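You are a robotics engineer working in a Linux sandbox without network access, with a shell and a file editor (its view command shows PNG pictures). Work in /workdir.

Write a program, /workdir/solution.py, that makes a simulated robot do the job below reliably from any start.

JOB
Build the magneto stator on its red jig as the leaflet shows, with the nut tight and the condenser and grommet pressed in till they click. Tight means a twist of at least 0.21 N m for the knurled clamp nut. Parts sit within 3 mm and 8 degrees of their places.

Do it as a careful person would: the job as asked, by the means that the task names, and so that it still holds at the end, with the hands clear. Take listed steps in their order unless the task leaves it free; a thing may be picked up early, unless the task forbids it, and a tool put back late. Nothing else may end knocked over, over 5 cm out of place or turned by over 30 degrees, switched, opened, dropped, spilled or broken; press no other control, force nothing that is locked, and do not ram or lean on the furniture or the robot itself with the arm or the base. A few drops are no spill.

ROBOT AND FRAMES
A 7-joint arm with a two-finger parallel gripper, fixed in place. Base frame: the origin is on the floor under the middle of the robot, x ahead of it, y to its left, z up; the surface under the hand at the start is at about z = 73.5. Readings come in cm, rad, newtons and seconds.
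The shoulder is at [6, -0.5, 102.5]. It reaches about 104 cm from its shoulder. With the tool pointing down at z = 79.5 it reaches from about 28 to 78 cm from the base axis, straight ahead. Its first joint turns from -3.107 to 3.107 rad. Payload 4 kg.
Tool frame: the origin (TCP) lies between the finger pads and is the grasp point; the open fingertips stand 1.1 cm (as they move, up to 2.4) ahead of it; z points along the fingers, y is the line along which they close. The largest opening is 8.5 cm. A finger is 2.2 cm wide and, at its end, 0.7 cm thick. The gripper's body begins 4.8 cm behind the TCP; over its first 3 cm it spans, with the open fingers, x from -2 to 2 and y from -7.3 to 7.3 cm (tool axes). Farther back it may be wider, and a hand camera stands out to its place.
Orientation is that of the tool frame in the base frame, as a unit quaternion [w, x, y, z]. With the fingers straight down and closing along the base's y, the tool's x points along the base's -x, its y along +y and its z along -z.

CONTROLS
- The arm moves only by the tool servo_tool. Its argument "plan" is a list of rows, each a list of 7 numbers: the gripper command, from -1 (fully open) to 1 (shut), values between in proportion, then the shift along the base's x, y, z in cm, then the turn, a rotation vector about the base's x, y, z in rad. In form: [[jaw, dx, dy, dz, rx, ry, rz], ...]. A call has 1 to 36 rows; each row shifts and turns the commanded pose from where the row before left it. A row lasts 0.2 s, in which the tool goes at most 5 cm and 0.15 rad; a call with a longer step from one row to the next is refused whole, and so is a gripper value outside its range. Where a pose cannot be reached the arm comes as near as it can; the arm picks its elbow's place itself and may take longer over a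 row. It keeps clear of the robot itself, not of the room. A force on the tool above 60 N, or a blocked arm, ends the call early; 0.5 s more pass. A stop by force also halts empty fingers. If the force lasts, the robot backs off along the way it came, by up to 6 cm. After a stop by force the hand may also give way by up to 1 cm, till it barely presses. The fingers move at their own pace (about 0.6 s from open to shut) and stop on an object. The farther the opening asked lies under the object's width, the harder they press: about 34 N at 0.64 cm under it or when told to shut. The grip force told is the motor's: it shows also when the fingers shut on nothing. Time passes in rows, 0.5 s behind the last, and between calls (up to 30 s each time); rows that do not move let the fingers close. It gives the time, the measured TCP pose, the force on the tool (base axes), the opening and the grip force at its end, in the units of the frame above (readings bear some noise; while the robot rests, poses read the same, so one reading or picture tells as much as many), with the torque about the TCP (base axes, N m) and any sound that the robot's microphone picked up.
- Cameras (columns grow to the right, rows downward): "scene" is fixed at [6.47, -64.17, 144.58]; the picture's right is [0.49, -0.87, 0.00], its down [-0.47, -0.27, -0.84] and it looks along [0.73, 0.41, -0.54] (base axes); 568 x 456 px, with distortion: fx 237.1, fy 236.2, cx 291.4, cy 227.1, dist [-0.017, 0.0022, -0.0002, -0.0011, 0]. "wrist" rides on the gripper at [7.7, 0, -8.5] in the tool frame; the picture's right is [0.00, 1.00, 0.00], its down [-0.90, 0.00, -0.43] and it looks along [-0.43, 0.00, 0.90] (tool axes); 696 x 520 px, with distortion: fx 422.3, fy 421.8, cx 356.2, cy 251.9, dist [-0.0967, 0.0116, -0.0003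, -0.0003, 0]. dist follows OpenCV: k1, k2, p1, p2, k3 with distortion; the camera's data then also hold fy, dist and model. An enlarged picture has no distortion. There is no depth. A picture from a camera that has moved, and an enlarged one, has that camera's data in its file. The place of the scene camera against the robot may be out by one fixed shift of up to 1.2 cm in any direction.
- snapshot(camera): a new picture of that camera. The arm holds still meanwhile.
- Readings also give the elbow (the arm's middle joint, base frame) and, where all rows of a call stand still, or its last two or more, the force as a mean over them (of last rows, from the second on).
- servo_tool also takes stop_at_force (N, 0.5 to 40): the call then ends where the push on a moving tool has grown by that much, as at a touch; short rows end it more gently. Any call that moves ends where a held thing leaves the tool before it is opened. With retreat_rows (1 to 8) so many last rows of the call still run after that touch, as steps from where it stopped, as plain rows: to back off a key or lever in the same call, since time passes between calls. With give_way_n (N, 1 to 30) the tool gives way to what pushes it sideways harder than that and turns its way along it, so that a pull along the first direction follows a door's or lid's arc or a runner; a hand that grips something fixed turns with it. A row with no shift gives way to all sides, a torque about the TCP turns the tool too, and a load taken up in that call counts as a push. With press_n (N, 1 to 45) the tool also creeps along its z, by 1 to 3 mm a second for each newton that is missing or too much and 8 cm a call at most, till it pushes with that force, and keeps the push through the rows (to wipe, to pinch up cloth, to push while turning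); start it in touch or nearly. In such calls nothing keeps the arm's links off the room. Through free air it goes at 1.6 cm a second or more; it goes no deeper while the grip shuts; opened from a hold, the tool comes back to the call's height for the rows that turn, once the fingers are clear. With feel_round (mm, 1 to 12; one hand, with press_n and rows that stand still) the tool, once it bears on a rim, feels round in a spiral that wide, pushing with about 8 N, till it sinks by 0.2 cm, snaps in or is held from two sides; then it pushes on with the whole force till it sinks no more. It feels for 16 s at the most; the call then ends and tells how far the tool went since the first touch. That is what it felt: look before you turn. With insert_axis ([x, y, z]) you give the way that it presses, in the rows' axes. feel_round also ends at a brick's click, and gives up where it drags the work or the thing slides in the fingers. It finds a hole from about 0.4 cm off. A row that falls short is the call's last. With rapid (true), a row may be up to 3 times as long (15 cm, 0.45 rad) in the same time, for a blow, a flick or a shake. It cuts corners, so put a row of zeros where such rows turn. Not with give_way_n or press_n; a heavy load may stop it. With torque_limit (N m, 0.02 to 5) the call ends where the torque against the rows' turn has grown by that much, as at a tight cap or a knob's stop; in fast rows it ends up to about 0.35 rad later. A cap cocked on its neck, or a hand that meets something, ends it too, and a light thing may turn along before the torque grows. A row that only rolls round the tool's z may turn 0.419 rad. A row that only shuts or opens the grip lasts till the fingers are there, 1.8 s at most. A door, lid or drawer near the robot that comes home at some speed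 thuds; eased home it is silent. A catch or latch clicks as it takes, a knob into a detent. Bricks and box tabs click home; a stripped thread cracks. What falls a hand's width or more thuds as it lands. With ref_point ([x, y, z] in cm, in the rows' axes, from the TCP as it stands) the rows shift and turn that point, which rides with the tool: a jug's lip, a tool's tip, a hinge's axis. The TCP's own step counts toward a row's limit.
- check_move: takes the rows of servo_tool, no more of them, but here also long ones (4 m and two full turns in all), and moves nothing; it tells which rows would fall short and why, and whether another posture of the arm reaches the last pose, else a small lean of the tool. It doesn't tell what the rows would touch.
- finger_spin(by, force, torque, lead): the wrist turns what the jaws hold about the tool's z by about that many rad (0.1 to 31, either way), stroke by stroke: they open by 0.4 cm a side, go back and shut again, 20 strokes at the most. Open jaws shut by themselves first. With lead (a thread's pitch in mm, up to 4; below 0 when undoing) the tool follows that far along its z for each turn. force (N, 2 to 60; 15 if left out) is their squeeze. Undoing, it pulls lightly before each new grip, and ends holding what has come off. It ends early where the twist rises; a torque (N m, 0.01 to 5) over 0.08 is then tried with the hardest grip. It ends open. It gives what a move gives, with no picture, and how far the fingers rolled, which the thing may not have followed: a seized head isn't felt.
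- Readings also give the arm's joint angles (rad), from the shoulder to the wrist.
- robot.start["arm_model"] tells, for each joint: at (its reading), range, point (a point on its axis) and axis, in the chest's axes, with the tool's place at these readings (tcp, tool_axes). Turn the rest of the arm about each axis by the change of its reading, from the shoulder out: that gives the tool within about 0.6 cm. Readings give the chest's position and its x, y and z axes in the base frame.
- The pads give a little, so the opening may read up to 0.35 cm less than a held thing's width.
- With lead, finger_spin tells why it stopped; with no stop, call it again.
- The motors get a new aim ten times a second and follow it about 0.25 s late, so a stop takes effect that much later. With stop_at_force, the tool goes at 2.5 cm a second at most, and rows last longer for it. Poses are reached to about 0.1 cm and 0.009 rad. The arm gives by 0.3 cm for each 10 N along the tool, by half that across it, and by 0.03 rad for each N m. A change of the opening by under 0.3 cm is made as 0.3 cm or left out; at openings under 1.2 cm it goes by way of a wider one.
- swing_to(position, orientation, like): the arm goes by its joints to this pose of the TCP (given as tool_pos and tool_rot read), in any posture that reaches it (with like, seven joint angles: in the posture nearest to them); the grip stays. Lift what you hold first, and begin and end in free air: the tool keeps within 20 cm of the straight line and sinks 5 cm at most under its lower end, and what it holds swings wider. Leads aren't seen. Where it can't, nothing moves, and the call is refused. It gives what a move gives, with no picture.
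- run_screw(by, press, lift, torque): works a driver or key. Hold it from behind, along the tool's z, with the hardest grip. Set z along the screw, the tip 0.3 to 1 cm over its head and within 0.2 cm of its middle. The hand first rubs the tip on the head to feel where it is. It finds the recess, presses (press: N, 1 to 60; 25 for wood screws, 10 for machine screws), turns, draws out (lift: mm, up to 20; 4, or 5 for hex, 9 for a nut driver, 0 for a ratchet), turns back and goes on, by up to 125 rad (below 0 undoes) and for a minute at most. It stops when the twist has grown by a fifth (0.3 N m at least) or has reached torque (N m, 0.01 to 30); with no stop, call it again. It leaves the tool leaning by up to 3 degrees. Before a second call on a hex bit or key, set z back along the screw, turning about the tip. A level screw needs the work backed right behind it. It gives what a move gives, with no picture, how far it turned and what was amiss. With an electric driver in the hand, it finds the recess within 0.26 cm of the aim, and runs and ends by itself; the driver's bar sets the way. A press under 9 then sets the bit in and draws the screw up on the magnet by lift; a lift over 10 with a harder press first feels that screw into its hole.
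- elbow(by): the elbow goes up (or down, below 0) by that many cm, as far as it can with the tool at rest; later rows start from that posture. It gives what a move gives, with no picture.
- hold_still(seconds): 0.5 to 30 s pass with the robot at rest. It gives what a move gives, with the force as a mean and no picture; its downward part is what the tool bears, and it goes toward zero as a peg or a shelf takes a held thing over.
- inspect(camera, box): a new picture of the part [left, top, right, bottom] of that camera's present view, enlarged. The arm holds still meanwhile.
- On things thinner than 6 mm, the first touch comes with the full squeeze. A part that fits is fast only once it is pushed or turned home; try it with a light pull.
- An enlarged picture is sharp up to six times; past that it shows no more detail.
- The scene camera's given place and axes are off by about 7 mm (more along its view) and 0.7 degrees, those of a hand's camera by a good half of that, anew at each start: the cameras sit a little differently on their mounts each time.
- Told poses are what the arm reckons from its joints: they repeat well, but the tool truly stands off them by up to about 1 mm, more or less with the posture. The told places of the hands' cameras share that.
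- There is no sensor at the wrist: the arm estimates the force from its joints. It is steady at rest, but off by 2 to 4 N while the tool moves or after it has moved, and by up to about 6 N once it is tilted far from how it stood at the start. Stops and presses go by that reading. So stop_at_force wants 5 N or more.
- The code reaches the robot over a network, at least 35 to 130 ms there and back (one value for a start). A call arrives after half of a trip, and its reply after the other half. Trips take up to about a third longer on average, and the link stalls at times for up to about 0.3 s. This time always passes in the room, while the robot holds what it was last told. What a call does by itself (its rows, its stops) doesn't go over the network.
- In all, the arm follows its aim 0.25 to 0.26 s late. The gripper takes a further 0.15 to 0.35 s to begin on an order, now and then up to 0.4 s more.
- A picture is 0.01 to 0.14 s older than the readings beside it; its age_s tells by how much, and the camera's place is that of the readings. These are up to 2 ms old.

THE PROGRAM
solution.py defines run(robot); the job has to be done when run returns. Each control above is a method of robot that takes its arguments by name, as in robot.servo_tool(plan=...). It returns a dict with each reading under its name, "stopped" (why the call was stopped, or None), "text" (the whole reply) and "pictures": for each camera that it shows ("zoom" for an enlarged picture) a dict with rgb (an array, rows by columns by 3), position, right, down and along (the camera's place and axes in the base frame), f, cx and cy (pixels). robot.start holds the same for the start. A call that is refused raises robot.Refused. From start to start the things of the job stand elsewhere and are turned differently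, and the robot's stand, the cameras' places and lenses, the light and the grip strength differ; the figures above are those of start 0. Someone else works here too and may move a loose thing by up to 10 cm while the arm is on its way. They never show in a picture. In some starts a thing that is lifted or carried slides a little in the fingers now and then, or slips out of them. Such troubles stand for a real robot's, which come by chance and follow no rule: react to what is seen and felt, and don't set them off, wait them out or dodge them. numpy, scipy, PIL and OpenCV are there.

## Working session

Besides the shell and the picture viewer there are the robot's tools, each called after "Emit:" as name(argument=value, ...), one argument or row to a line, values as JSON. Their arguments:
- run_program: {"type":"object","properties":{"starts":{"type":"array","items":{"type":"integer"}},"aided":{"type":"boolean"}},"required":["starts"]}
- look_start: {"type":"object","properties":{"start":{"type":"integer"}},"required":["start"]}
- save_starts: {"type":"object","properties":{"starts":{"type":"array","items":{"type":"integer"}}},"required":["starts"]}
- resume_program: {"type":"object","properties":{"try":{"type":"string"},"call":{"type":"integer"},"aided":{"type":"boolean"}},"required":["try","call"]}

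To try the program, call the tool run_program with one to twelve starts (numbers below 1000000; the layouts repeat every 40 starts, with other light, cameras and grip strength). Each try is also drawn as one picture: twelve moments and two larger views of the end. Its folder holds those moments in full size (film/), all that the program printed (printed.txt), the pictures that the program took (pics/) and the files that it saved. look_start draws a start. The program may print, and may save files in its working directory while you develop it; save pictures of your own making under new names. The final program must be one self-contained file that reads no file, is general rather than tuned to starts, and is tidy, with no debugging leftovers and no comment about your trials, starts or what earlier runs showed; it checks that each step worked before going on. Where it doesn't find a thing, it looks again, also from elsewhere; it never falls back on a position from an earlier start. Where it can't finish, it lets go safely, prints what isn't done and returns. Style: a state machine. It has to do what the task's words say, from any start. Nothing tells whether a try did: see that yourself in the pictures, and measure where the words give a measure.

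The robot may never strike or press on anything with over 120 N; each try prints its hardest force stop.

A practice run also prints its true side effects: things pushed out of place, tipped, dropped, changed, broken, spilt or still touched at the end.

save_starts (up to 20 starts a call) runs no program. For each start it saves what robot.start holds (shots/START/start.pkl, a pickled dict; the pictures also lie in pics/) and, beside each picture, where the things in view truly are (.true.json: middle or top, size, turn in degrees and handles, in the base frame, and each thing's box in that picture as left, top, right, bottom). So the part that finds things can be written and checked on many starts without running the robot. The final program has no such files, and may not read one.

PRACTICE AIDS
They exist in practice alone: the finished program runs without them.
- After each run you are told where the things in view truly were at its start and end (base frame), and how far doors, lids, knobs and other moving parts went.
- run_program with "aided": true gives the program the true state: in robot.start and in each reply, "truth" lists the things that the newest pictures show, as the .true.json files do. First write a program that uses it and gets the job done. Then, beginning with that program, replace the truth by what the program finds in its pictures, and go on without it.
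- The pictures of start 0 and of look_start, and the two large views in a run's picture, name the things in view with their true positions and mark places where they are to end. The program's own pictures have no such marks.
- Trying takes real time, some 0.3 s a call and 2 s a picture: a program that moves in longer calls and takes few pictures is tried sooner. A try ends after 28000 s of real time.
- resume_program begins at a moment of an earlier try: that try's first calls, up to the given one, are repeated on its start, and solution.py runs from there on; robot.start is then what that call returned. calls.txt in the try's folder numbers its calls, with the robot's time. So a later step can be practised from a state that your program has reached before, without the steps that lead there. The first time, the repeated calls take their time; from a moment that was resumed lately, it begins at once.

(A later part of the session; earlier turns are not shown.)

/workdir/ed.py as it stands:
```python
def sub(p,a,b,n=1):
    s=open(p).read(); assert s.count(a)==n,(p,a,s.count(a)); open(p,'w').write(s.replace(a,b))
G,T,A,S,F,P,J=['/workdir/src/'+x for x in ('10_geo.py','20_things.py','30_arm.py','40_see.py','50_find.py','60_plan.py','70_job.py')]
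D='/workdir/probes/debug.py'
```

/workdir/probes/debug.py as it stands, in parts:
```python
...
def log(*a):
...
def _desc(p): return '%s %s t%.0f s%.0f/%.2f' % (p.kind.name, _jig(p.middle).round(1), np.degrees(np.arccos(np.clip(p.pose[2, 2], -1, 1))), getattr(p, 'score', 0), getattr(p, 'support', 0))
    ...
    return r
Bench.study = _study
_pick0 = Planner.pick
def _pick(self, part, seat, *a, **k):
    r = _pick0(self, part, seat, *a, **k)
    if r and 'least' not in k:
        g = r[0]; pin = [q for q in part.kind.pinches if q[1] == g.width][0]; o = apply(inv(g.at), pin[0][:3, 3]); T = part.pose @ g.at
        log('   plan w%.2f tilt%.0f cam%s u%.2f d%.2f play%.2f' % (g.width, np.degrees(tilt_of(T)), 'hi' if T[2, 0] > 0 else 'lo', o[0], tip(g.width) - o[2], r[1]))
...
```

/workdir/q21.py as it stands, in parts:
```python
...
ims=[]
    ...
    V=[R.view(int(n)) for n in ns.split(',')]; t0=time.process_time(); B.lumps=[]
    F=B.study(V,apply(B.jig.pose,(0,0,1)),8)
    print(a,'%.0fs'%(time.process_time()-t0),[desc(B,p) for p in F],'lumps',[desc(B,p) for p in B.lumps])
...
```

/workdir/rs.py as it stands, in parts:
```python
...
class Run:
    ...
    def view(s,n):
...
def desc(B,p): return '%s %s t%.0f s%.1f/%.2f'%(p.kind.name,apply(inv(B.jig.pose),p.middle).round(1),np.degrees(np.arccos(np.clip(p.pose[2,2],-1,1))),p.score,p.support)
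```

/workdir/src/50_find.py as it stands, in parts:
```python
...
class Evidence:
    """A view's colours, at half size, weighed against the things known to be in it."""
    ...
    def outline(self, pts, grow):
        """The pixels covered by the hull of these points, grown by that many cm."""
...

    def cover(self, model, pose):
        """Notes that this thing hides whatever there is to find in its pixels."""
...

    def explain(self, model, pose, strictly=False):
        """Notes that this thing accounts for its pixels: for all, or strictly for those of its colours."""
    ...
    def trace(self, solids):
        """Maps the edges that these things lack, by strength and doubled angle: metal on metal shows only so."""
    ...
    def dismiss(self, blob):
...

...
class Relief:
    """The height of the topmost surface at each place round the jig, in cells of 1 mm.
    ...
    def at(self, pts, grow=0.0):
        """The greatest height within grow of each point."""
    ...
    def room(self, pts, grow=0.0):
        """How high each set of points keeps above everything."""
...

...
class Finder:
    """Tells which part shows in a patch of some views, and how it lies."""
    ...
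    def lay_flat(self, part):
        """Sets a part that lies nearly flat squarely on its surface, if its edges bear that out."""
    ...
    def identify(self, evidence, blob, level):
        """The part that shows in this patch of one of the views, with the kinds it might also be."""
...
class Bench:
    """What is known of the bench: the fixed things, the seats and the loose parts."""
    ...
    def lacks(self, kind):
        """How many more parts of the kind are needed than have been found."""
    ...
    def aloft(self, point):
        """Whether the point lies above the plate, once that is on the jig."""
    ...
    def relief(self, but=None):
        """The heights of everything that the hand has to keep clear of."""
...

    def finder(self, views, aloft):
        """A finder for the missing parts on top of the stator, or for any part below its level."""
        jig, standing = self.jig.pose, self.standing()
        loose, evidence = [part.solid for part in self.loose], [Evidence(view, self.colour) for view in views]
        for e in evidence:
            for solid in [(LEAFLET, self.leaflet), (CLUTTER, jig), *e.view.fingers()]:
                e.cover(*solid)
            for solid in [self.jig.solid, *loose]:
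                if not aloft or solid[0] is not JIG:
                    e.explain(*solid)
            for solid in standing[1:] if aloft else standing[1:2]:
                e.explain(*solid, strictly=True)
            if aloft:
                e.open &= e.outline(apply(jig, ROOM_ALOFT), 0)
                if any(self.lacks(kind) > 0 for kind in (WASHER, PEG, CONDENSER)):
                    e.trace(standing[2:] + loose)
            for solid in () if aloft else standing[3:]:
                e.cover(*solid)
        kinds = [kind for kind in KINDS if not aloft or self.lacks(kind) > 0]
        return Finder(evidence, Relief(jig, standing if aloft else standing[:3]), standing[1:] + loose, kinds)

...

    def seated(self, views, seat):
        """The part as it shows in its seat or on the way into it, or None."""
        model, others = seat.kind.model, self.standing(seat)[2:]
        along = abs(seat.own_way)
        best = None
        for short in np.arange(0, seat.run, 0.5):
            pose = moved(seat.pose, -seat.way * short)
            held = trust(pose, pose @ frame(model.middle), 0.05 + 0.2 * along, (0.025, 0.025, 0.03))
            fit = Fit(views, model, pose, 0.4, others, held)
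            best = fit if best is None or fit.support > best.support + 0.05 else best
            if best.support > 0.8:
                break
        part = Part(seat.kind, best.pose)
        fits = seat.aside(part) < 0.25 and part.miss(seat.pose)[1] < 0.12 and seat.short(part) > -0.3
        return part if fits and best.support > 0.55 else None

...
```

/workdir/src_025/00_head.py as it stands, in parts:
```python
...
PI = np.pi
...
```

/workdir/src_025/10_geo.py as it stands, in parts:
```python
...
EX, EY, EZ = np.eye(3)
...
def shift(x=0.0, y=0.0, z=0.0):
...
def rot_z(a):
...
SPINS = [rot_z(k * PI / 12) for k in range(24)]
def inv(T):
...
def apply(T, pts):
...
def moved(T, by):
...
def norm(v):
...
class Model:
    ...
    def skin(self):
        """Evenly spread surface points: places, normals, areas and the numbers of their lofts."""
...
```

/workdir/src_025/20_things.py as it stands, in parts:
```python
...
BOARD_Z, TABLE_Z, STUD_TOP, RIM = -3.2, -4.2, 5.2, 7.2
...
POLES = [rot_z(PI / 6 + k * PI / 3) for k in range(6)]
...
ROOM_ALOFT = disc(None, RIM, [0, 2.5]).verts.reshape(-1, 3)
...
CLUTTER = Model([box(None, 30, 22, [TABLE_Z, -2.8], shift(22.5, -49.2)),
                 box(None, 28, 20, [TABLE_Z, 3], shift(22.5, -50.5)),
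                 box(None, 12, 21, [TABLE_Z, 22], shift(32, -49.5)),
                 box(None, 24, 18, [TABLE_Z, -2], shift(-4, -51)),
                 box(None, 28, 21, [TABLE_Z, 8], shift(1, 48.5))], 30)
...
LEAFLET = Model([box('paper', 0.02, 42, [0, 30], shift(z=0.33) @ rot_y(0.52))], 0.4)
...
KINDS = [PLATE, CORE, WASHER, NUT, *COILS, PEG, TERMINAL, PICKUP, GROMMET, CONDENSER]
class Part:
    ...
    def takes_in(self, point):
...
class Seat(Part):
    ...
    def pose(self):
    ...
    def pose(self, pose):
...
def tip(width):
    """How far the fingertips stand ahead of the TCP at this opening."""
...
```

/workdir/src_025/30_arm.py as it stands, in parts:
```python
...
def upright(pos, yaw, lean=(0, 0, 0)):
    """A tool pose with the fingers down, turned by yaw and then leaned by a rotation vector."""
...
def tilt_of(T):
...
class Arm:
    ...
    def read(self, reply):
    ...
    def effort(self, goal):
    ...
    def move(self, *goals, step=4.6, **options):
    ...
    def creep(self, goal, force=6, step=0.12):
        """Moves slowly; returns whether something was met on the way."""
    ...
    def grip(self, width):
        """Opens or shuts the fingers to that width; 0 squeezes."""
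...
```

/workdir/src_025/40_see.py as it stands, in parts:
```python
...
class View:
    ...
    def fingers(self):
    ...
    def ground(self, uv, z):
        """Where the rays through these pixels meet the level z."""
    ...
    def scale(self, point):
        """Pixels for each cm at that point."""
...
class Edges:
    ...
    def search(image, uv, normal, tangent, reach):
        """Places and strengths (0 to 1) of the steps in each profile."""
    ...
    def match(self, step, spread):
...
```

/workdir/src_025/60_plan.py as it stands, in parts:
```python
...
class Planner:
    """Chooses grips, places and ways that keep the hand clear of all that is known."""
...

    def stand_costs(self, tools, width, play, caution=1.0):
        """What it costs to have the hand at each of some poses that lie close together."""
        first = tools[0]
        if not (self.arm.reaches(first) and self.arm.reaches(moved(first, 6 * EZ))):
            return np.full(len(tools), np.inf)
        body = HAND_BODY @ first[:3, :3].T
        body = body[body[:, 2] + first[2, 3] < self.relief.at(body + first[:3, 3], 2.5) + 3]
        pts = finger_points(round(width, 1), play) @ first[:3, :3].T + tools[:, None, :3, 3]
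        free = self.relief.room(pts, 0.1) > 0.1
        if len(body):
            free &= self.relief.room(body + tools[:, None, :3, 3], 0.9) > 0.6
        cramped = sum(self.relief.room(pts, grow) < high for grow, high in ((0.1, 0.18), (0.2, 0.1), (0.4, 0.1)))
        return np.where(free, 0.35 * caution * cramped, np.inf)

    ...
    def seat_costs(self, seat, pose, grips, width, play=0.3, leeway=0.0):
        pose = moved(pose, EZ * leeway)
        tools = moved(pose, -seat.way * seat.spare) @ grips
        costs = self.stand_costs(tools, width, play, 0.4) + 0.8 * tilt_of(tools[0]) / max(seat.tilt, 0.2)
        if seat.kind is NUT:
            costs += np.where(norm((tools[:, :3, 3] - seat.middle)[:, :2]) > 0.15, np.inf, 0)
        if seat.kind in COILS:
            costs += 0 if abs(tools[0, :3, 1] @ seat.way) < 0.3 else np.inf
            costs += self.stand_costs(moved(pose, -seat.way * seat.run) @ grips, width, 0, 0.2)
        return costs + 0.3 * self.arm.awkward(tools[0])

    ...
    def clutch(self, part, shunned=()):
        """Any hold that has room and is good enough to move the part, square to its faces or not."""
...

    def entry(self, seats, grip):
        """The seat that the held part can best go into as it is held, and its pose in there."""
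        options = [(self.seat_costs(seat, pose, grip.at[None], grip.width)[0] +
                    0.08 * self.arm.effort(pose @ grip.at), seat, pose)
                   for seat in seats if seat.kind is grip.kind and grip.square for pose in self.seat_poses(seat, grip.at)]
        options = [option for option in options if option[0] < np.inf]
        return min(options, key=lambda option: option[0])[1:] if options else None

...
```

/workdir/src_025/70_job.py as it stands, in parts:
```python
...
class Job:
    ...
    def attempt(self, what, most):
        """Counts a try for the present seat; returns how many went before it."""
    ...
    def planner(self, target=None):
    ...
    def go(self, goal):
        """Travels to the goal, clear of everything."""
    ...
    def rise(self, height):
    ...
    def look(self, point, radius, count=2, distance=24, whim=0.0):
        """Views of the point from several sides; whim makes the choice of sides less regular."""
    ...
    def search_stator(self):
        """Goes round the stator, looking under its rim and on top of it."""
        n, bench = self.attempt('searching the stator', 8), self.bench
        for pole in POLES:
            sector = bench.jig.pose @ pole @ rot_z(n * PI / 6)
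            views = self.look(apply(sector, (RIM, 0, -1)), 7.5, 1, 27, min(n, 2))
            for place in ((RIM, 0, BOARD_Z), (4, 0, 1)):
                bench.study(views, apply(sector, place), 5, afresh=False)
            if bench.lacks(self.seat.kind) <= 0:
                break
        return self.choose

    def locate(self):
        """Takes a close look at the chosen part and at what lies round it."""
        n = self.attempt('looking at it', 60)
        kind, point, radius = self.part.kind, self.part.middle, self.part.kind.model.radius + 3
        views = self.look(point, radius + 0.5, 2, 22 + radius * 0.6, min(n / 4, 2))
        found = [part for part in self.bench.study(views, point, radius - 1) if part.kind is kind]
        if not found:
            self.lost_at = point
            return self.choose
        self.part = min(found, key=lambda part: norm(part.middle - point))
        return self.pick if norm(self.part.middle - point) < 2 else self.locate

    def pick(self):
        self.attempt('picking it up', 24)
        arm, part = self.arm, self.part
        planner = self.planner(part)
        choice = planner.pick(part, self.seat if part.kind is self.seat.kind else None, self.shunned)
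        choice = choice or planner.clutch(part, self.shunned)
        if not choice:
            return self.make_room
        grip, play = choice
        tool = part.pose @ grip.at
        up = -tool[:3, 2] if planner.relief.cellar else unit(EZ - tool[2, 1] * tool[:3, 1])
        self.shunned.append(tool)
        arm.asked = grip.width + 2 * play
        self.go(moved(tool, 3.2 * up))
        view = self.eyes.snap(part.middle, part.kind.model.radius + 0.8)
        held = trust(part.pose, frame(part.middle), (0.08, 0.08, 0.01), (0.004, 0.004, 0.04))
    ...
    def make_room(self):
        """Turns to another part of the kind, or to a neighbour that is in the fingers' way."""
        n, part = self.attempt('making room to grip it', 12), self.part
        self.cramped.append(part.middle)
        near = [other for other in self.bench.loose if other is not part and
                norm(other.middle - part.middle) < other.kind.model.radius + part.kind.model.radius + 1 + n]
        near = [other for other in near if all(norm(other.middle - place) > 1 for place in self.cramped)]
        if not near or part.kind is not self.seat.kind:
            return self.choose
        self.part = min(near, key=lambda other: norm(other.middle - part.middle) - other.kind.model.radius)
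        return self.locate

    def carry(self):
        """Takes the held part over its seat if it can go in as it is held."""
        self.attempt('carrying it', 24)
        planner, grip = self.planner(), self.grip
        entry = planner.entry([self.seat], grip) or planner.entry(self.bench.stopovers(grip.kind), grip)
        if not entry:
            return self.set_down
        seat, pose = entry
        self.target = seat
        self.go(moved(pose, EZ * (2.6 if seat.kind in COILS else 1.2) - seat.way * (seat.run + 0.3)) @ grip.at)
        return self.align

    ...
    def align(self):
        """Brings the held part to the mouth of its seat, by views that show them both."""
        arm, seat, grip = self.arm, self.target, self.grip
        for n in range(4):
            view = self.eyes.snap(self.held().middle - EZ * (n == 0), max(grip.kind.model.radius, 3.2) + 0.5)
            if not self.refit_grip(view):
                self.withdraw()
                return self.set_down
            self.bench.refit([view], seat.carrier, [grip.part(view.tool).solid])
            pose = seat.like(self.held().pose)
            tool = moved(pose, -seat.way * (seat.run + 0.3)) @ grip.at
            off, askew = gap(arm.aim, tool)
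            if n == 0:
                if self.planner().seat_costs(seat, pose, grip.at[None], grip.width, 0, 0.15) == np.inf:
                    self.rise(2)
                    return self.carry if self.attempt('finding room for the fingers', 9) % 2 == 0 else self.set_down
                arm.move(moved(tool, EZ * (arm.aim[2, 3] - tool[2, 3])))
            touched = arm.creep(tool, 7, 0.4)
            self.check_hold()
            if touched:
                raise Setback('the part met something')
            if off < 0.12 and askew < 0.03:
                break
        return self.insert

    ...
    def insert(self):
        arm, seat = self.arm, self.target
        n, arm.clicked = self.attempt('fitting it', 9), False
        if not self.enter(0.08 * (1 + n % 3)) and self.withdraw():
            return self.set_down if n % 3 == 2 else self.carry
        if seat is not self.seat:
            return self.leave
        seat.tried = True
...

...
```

```bash
cd /workdir && python3 - <<'E'
from ed import *
s=open(F).read()
a=s.index("    def finder(self, views, aloft):"); b=s.index("    def seated(self, views, seat):")
s=s[:a]+'''    def evidence(self, view):
        """The view's colours, without what the leaflet, the clutter and the fingers hide."""
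        evidence = Evidence(view, self.colour)
        for solid in [(LEAFLET, self.leaflet), (CLUTTER, self.jig.pose), *view.fingers()]:
            evidence.cover(*solid)
        return evidence

    def study(self, views, point, radius, afresh=True):
        """Finds the loose parts that lie on the bench within the radius round the point; returns them."""
        def near(places):
            x, y, _ = np.moveaxis(apply(inv(self.leaflet), places), -1, 0)
            return (norm((places - point)[..., :2]) < radius) & ((x < 1) | (abs(y) > 23))

        def elsewhere(parts):
            return [part for part in parts if not near(part.middle) or self.aloft(part.middle)]

        self.loose, self.lumps = elsewhere(self.loose) if afresh else self.loose, elsewhere(self.lumps)
        evidence, standing = [self.evidence(view) for view in views], self.standing()
        loose, level, found = [part.solid for part in self.loose], self.jig.pose[2, 3] + BOARD_Z + 0.5, []
        for e in evidence:
            for solid in [self.jig.solid, *loose]:
                e.explain(*solid)
            e.explain(*standing[1], strictly=True)
            for solid in standing[3:]:
                e.cover(*solid)
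        finder = Finder(evidence, Relief(self.jig.pose, standing[:3]), standing[1:] + loose, KINDS)
        for e in evidence:
            for _ in range(20):
                blobs = [(blob, e.view.ground(blob, level)) for blob in e.blobs()]
                blobs = [blob for blob, at in blobs if near(at).mean() > 0.25
                         and len(blob) * (2 / e.view.scale(at.mean(0))) ** 2 > 0.45]
                if not blobs:
                    break
                blob = max(blobs, key=len)
                part = finder.identify(e, blob, level)
                if part and part.support > 0.5 and part.score > 2 * part.kind.model.radius ** 2:
                    finder.lay_flat(part)
                    self.loose = [p for p in self.loose if not part.takes_in(p.middle)] + [part]
                    found.append(part)
                    finder.others = finder.others + [part.solid]
                    for other in evidence:
                        other.explain(*part.solid)
                else:
                    e.dismiss(blob)
                    if part and part.score > 3:
                        self.lumps.append(part)
        return found

    def study_stator(self, views):
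        """Finds a missing part that lies loose on top of the stator; returns it in a list."""
        self.loose = [part for part in self.loose if not self.aloft(part.middle)]
        evidence, standing, jig = [self.evidence(view) for view in views], self.standing(), self.jig.pose
        for e in evidence:
            for solid in standing[1:]:
                e.explain(*solid, strictly=True)
            e.open &= e.outline(apply(jig, ROOM_ALOFT), 0)
            for part in self.loose:
                e.explain(*part.solid)
            e.trace(standing[2:])
        finder = Finder(evidence, Relief(jig, standing), standing[1:], [k for k in KINDS if self.lacks(k) > 0])
        parts = [finder.identify(e, blob, jig[2, 3] + 1.5)
                 for e in evidence for blob in sorted(e.blobs(), key=len)[-5:]]
        parts = [part for part in parts if part and self.aloft(part.middle)
                 and part.support > 0.6 and part.score > 2.5 * part.kind.model.radius ** 2]
        found = sorted(parts, key=lambda part: part.score)[-1:]
        for part in found:
            finder.lay_flat(part)
        self.loose += found
        return found

'''+s[b:]
open(F,'w').write(s)
sub(J,"""        n, bench = self.attempt('searching the stator', 8), self.bench
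        for pole in POLES:
            sector = bench.jig.pose @ pole @ rot_z(n * PI / 6)
            views = self.look(apply(sector, (RIM, 0, -1)), 7.5, 1, 27, min(n, 2))
            for place in ((RIM, 0, BOARD_Z), (4, 0, 1)):
                bench.study(views, apply(sector, place), 5, afresh=False)
            if bench.lacks(self.seat.kind) <= 0:
                break
        return self.choose
""","""        n, bench = self.attempt('searching the stator', 8), self.bench
        bench.study_stator(self.look(bench.jig.pose[:3, 3] + 2 * EZ, 8, 3, 27, 2 * min(n, 2)))
        for pole in POLES:
            if bench.lacks(self.seat.kind) > 0:
                point = apply(bench.jig.pose @ pole @ rot_z(n * PI / 6), (RIM, 0, BOARD_Z))
                bench.study(self.look(point + 2 * EZ, 7, 1, 27, min(n, 2)), point, 5, afresh=False)
        return self.choose
""")
sub(J,'"""Goes round the stator, looking under its rim and on top of it."""','"""Looks on top of the stator, then goes round it, looking under its rim."""')
sub(J,"""        found = [part for part in self.bench.study(views, point, radius - 1) if part.kind is kind]
""","""        found = self.bench.study_stator(views) if self.bench.aloft(point) else self.bench.study(views, point, radius - 1)
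        found = [part for part in found if part.kind is kind]
""")
sub(D,"Bench.study = _study\n","""Bench.study = _study
_stu1 = Bench.study_stator
def _stu(self, views):
    r = _stu1(self, views); log('   study stator', '; '.join(_desc(p) for p in r)); return r
Bench.study_stator = _stu
""")
E
sed -i 's/F=B.study(V,apply(B.jig.pose,(0,0,1)),8)/F=B.study_stator(V)/' q21.py
python3 - <<'E' > /tmp/cases
import re,glob
for f in sorted(glob.glob('/workdir/runs/025_*/log.txt')):
    L=open(f).read().split('\n'); prev=None
    for i,l in enumerate(L):
        m=re.match(r'\s*([\d.]+) LOCATE .*?p(\d+)',l)
        if m:
            for k in L[i+1:i+12]:
                s=re.search(r'study .*?\[\s*(\S+)\s+(\S+)\s+(\S+?)\s*\]',k)
                if s:
                    if float(s.group(3))>0: print('%s:%s:%d,%d'%(f.split('/')[3],m.group(1),int(m.group(2))+1,int(m.group(2))+2), k.strip()[12:70])
                    break
E
cut -d' ' -f2- /tmp/cases; T="025_start34:243.6:47,48 025_start38:1637.3:252,253 025_start40:1452.3:208,209 025_start35:1006.4:136,137,138 025_start39:857.9:123,124,125"; python3 q21.py $T $(cut -d' ' -f1 /tmp/cases) | cut -c1-150 | sed 's/lumps.*//'
```

```text
dy copper coil [ 5.6 -3.1  1.4] t0 s24/0.95
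dy blue coil [-0.   6.4  1.4] t0 s22/0.97
dy copper coil [ 5.5 -3.2  1.4] t0 s20/0.87
dy nut [2.5 4.9 1. ] t0 s39/0.93
dy copper coil [-5.7  3.4  1.4] t0 s21/0.96
udy grommet [-2.3  1.1  3.6] t9 s8/0.91
udy grommet [-2.3  0.7  3.5] t8 s6/0.92
dy blue coil [-4.5  0.1  2. ] t55 s21/0.94
dy blue coil [-4.9  1.1  1.7] t90 s19/0.95
dy copper coil [5.7 3.2 1.4] t0 s23/0.94
dy green coil [-0.1 -6.3  1.4] t0 s22/0.93
udy copper coil [ 5.7 -2.9  1.4] t0 s23/0.92
dy green coil [-0.  -6.6  1.4] t0 s26/0.95
dy copper coil [ 5.6 -3.3  1.4] t0 s22/0.95
025_start34:243.6:47,48 8s ['washer [-1.7  2.9  2.4] t180 s11.1/0.86'] 
025_start38:1637.3:252,253 10s ['condenser [ 2.7 -4.4  2. ] t45 s11.9/0.91'] 
025_start40:1452.3:208,209 11s ['condenser [ 2.6 -6.   2.6] t0 s29.0/0.92'] 
025_start35:1006.4:136,137,138 16s [] 
025_start39:857.9:123,124,125 16s [] 
025_start31:933.7:123,124 13s ['copper coil [ 5.6 -3.2  1.4] t0 s45.4/0.95'] 
025_start32:474.7:54,55 2s ['blue coil [-0.   6.4  1.4] t0 s37.5/0.97'] 
025_start32:774.0:100,101 2s ['copper coil [ 5.5 -3.2  1.4] t0 s43.4/0.87'] 
025_start35:238.0:47,48 6s ['nut [2.5 4.9 1. ] t0 s53.7/0.93'] 
025_start35:786.9:103,104 5s ['copper coil [-5.7  3.4  1.4] t0 s39.4/0.95'] 
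025_start35:1666.5:261,262 8s ['grommet [-2.4  0.7  3.6] t9 s5.4/0.91'] 
025_start35:1679.2:265,266 9s ['grommet [-2.3  0.7  3.5] t8 s7.4/0.91'] 
025_start37:488.3:57,58 7s ['blue coil [-4.5  0.1  2. ] t125 s37.3/0.94'] 
025_start37:527.6:64,65 7s ['blue coil [-4.9  1.1  1.7] t90 s35.3/0.95'] 
025_start37:779.6:99,100 4s ['copper coil [5.7 3.2 1.4] t0 s42.7/0.94'] 
025_start38:629.1:89,90 2s ['green coil [-0.1 -6.3  1.4] t0 s40.7/0.93'] 
025_start38:1096.2:158,159 5s ['copper coil [ 5.7 -2.9  1.4] t0 s44.9/0.92'] 
025_start39:521.9:70,71 2s ['green coil [-0.  -6.6  1.4] t0 s42.3/0.95'] 
025_start39:814.5:116,117 3s ['copper coil [ 5.6 -3.3  1.4] t0 s45.4/0.96'] 
```

View /workdir/v/a.png

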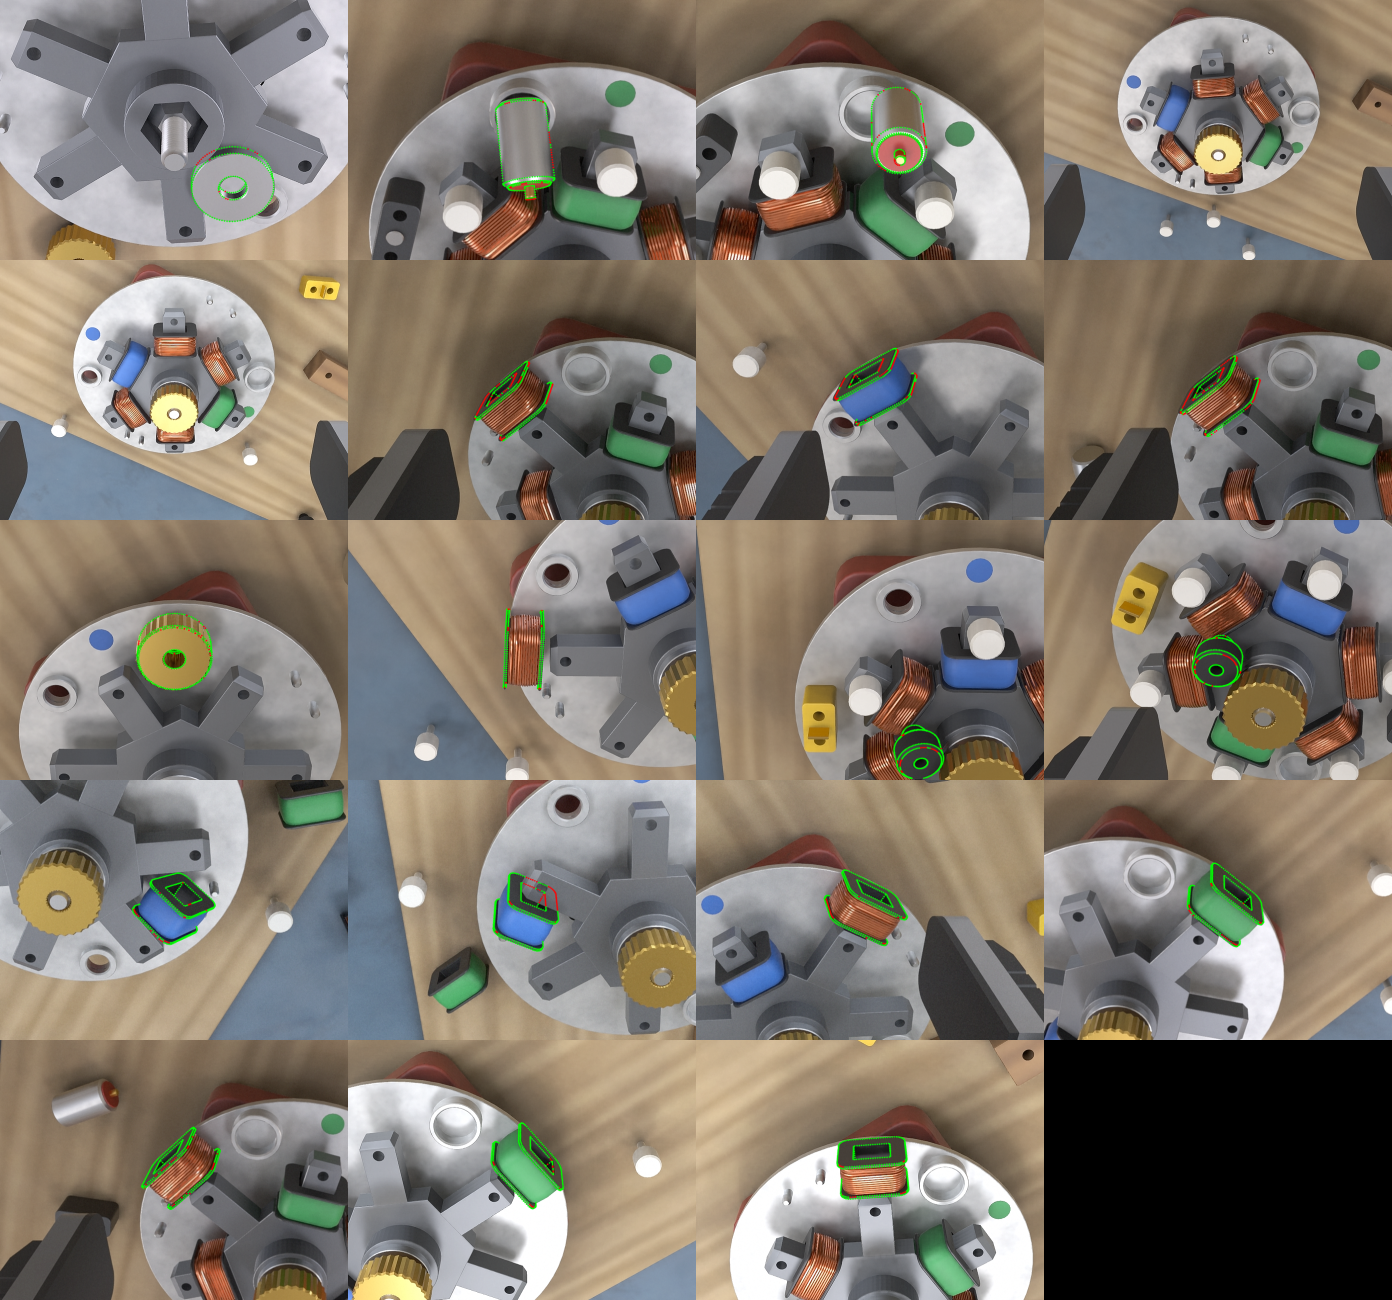

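```bash
cd /workdir && python3 - <<'E'
from ed import *
sub(P,'''    def stand_costs(self, tools, width, play, caution=1.0):
        """What it costs to have the hand at each of some poses that lie close together."""
''','''    def stand_costs(self, tools, width, play, caution=1.0, leeway=0.0):
        """What it costs to have the hand at each of some poses that lie close together.

        With leeway the fingers may, at a high cost, pass close by things and stop that much short on them.
        """
''')
sub(P,"""        free = self.relief.room(pts, 0.1) > 0.1
        if len(body):
            free &= self.relief.room(body + tools[:, None, :3, 3], 0.9) > 0.6
""","""        close = self.relief.room(pts, 0.1) < 0.1
        free = self.relief.room(pts) > 0.1 - leeway if leeway else ~close
        if len(body):
            free &= self.relief.room(body + tools[:, None, :3, 3], 0.9) > 0.6 - leeway
""")
sub(P,"return np.where(free, 0.35 * caution * cramped, np.inf)","return np.where(free, 0.35 * caution * cramped + 2 * close, np.inf)")
sub(P,"""        pose = moved(pose, EZ * leeway)
        tools = moved(pose, -seat.way * seat.spare) @ grips
        costs = self.stand_costs(tools, width, play, 0.4) + 0.8 * tilt_of(tools[0]) / max(seat.tilt, 0.2)
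""","""        tools = moved(pose, -seat.way * seat.spare) @ grips
        costs = self.stand_costs(tools, width, play, 0.4, leeway) + 0.8 * tilt_of(tools[0]) / max(seat.tilt, 0.2)
""")
sub(P,"self.stand_costs(moved(pose, -seat.way * seat.run) @ grips, width, 0, 0.2)","self.stand_costs(moved(pose, -seat.way * seat.run) @ grips, width, 0, 0.2, leeway)")
sub(P,"self.seat_costs(seat, pose, grip.at[None], grip.width)[0] +","self.seat_costs(seat, pose, grip.at[None], grip.width, 0.3, 0.12)[0] +")
sub(J,"grip.at[None], grip.width, 0, 0.15) == np.inf","grip.at[None], grip.width, 0, 0.25) == np.inf")
sub(P,"""    def entry(self, seats, grip):
""","""    def drag(self, part, rng):
        \"\"\"Where to set the shut fingertips on the part, and the shift that takes it out into the open.\"\"\"
        pts, options = apply(part.pose, part.kind.model.skin[0]), []
        top = pts[pts[:, 2] > pts[:, 2].max() - 0.15].mean(0) + EZ * (tip(0) + 0.1)
        slides = np.array([shift(x, y) for x in (0, 0.5, -0.5) for y in (0, 0.4, -0.4)])
        for way, yaw in product(SPINS[:, :3, 0], np.arange(12) * PI / 6):
            if min(self.relief.room(pts + far * way) for far in (0.5, 1.5, 2.5)) > min(self.relief.room(pts), 0) - 0.2:
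                tools = upright(top, yaw) @ slides
                costs = sum(self.stand_costs(shift(*far * way) @ tools, 0, 0, 0.3, 0.1) for far in (0, 1.2, 2.5))
                costs += norm(slides[:, :3, 3]) + 0.08 * self.arm.effort(tools[0]) + 0.5 * rng.random()
                costs += sum(self.relief.room(pts + 1.5 * way, grow) < -0.3 for grow in (0.3, 0.6, 0.9, 1.2, 1.5))
                options.append((costs.min(), tools[costs.argmin()], 2.5 * way))
        cost, tool, way = min(options, key=lambda option: option[0], default=(np.inf, None, None))
        return (tool, way) if cost < np.inf else None

    def entry(self, seats, grip):
""")
sub(J,"""        choice = choice or planner.clutch(part, self.shunned)
        if not choice:
""","""        if not choice and self.attempt('finding a hold on it', 24) % 2 == 0:
            choice = planner.clutch(part, self.shunned)
        if not choice:
""")
sub(J,"""        if not near or part.kind is not self.seat.kind:
            return self.choose
""","""        if not near or part.kind is not self.seat.kind:
            return self.nudge
""")
sub(J,'''"""Turns to another part of the kind, or to a neighbour that is in the fingers' way."""''','''"""Turns to a neighbour that is in the fingers' way, if there is one."""''')
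sub(J,"""    def carry(self):
""","""    def nudge(self):
        \"\"\"Drags a part that can't be gripped where it lies out into the open, under the fingertips.\"\"\"
        arm, part = self.arm, self.part
        plan = self.planner(part).drag(part, self.rng)
        if plan:
            tool, way = plan
            arm.asked = 0
            self.go(moved(tool, 2 * EZ))
            arm.creep(moved(tool, -0.4 * EZ), 5)
            arm.move(moved(arm.aim, way), step=0.25, press_n=6)
            self.rise(4)
            part.pose = moved(part.pose, way / 2)
        return self.choose

    def carry(self):
""")
sub(J,"""        n, arm.clicked = self.attempt('fitting it', 9), False
""","""        n, arm.clicked = self.attempt('fitting it' if seat is self.seat else 'standing it in the rack', 9), False
""")
E
grep -n "^SPINS" src/*.py; cat > q22.py <<'E'
from rs import *
R=Run('025_start31'); B,arm,S=R.at(1492.0,0); p=S['part']; print(desc(B,p)); t0=time.time()
for k in range(3):
    r=Planner(arm,B,p).drag(p,np.random.default_rng(k)); print(r and (apply(inv(B.jig.pose),r[0][:3,3]),r[1]@B.jig.pose[:3,:3]),time.time()-t0)
# rack regrips of start 37
R=Run('025_start37')
for t in (1148.6,1175.1,1201.3):
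    SS=[s for s in R.states if s['t']<t-0.1 and s['grip']]; B,arm,S=R.at(SS[-1]['t']); e=Planner(arm,B).entry([S['seat']],S['grip']); print(t,bool(e), apply(inv(S['grip'].at),(0,0,1.7)))
E
python3 q22.py
```

```text
src/10_geo.py:29:SPINS = [rot_z(k * PI / 12) for k in range(24)]
peg [-12.1   6.4  -3.6] t90 sinf/1.00Traceback (most recent call last):
  File "/workdir/q22.py", line 4, in <module>
    r=Planner(arm,B,p).drag(p,np.random.default_rng(k)); print(r and (apply(inv(B.jig.pose),r[0][:3,3]),r[1]@B.jig.pose[:3,:3]),time.time()-t0)
  File "/workdir/src/60_plan.py", line 160, in drag
    for way, yaw in product(SPINS[:, :3, 0], np.arange(12) * PI / 6):
                            ~~~~~^^^^^^^^^^
TypeError: list indices must be integers or slices, not tuple
```

```bash
cd /workdir && wc -l src/*.py && grep -n "SPINS" src/*.py && cat mk.sh && cat q22.py
```

```text
    13 src/00_head.py
   233 src/10_geo.py
   307 src/20_things.py
   153 src/30_arm.py
   246 src/40_see.py
   517 src/50_find.py
   257 src/60_plan.py
   563 src/70_job.py
  2289 total
src/10_geo.py:29:SPINS = [rot_z(k * PI / 12) for k in range(24)]
src/50_find.py:297:            for spin in SPINS[:1 if part.kind.is_round and abs(down[2]) == 1 else None]:
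src/60_plan.py:66:        turns = [spin @ same for spin in (SPINS if seat.kind.is_round else SPINS[:1]) for same in seat.kind.same]
src/60_plan.py:106:            for spin in SPINS if kind.is_round or kind.is_wide else SPINS[::12]:
src/60_plan.py:160:        for way, yaw in product(SPINS[:, :3, 0], np.arange(12) * PI / 6):
src/60_plan.py:199:            for (extra, spot), spin in product(spots, SPINS[::2]):
#!/bin/bash
cd /workdir; cat src/*.py probes/debug.py > solution.py; [ -n "$1" ] && echo "$1" >> solution.py; python3 -m pyflakes solution.py 2>/dev/null; python3 -c "import ast;ast.parse(open('solution.py').read())"
from rs import *
R=Run('025_start31'); B,arm,S=R.at(1492.0,0); p=S['part']; print(desc(B,p)); t0=time.time()
for k in range(3):
    r=Planner(arm,B,p).drag(p,np.random.default_rng(k)); print(r and (apply(inv(B.jig.pose),r[0][:3,3]),r[1]@B.jig.pose[:3,:3]),time.time()-t0)
# rack regrips of start 37
R=Run('025_start37')
for t in (1148.6,1175.1,1201.3):
    SS=[s for s in R.states if s['t']<t-0.1 and s['grip']]; B,arm,S=R.at(SS[-1]['t']); e=Planner(arm,B).entry([S['seat']],S['grip']); print(t,bool(e), apply(inv(S['grip'].at),(0,0,1.7)))
```

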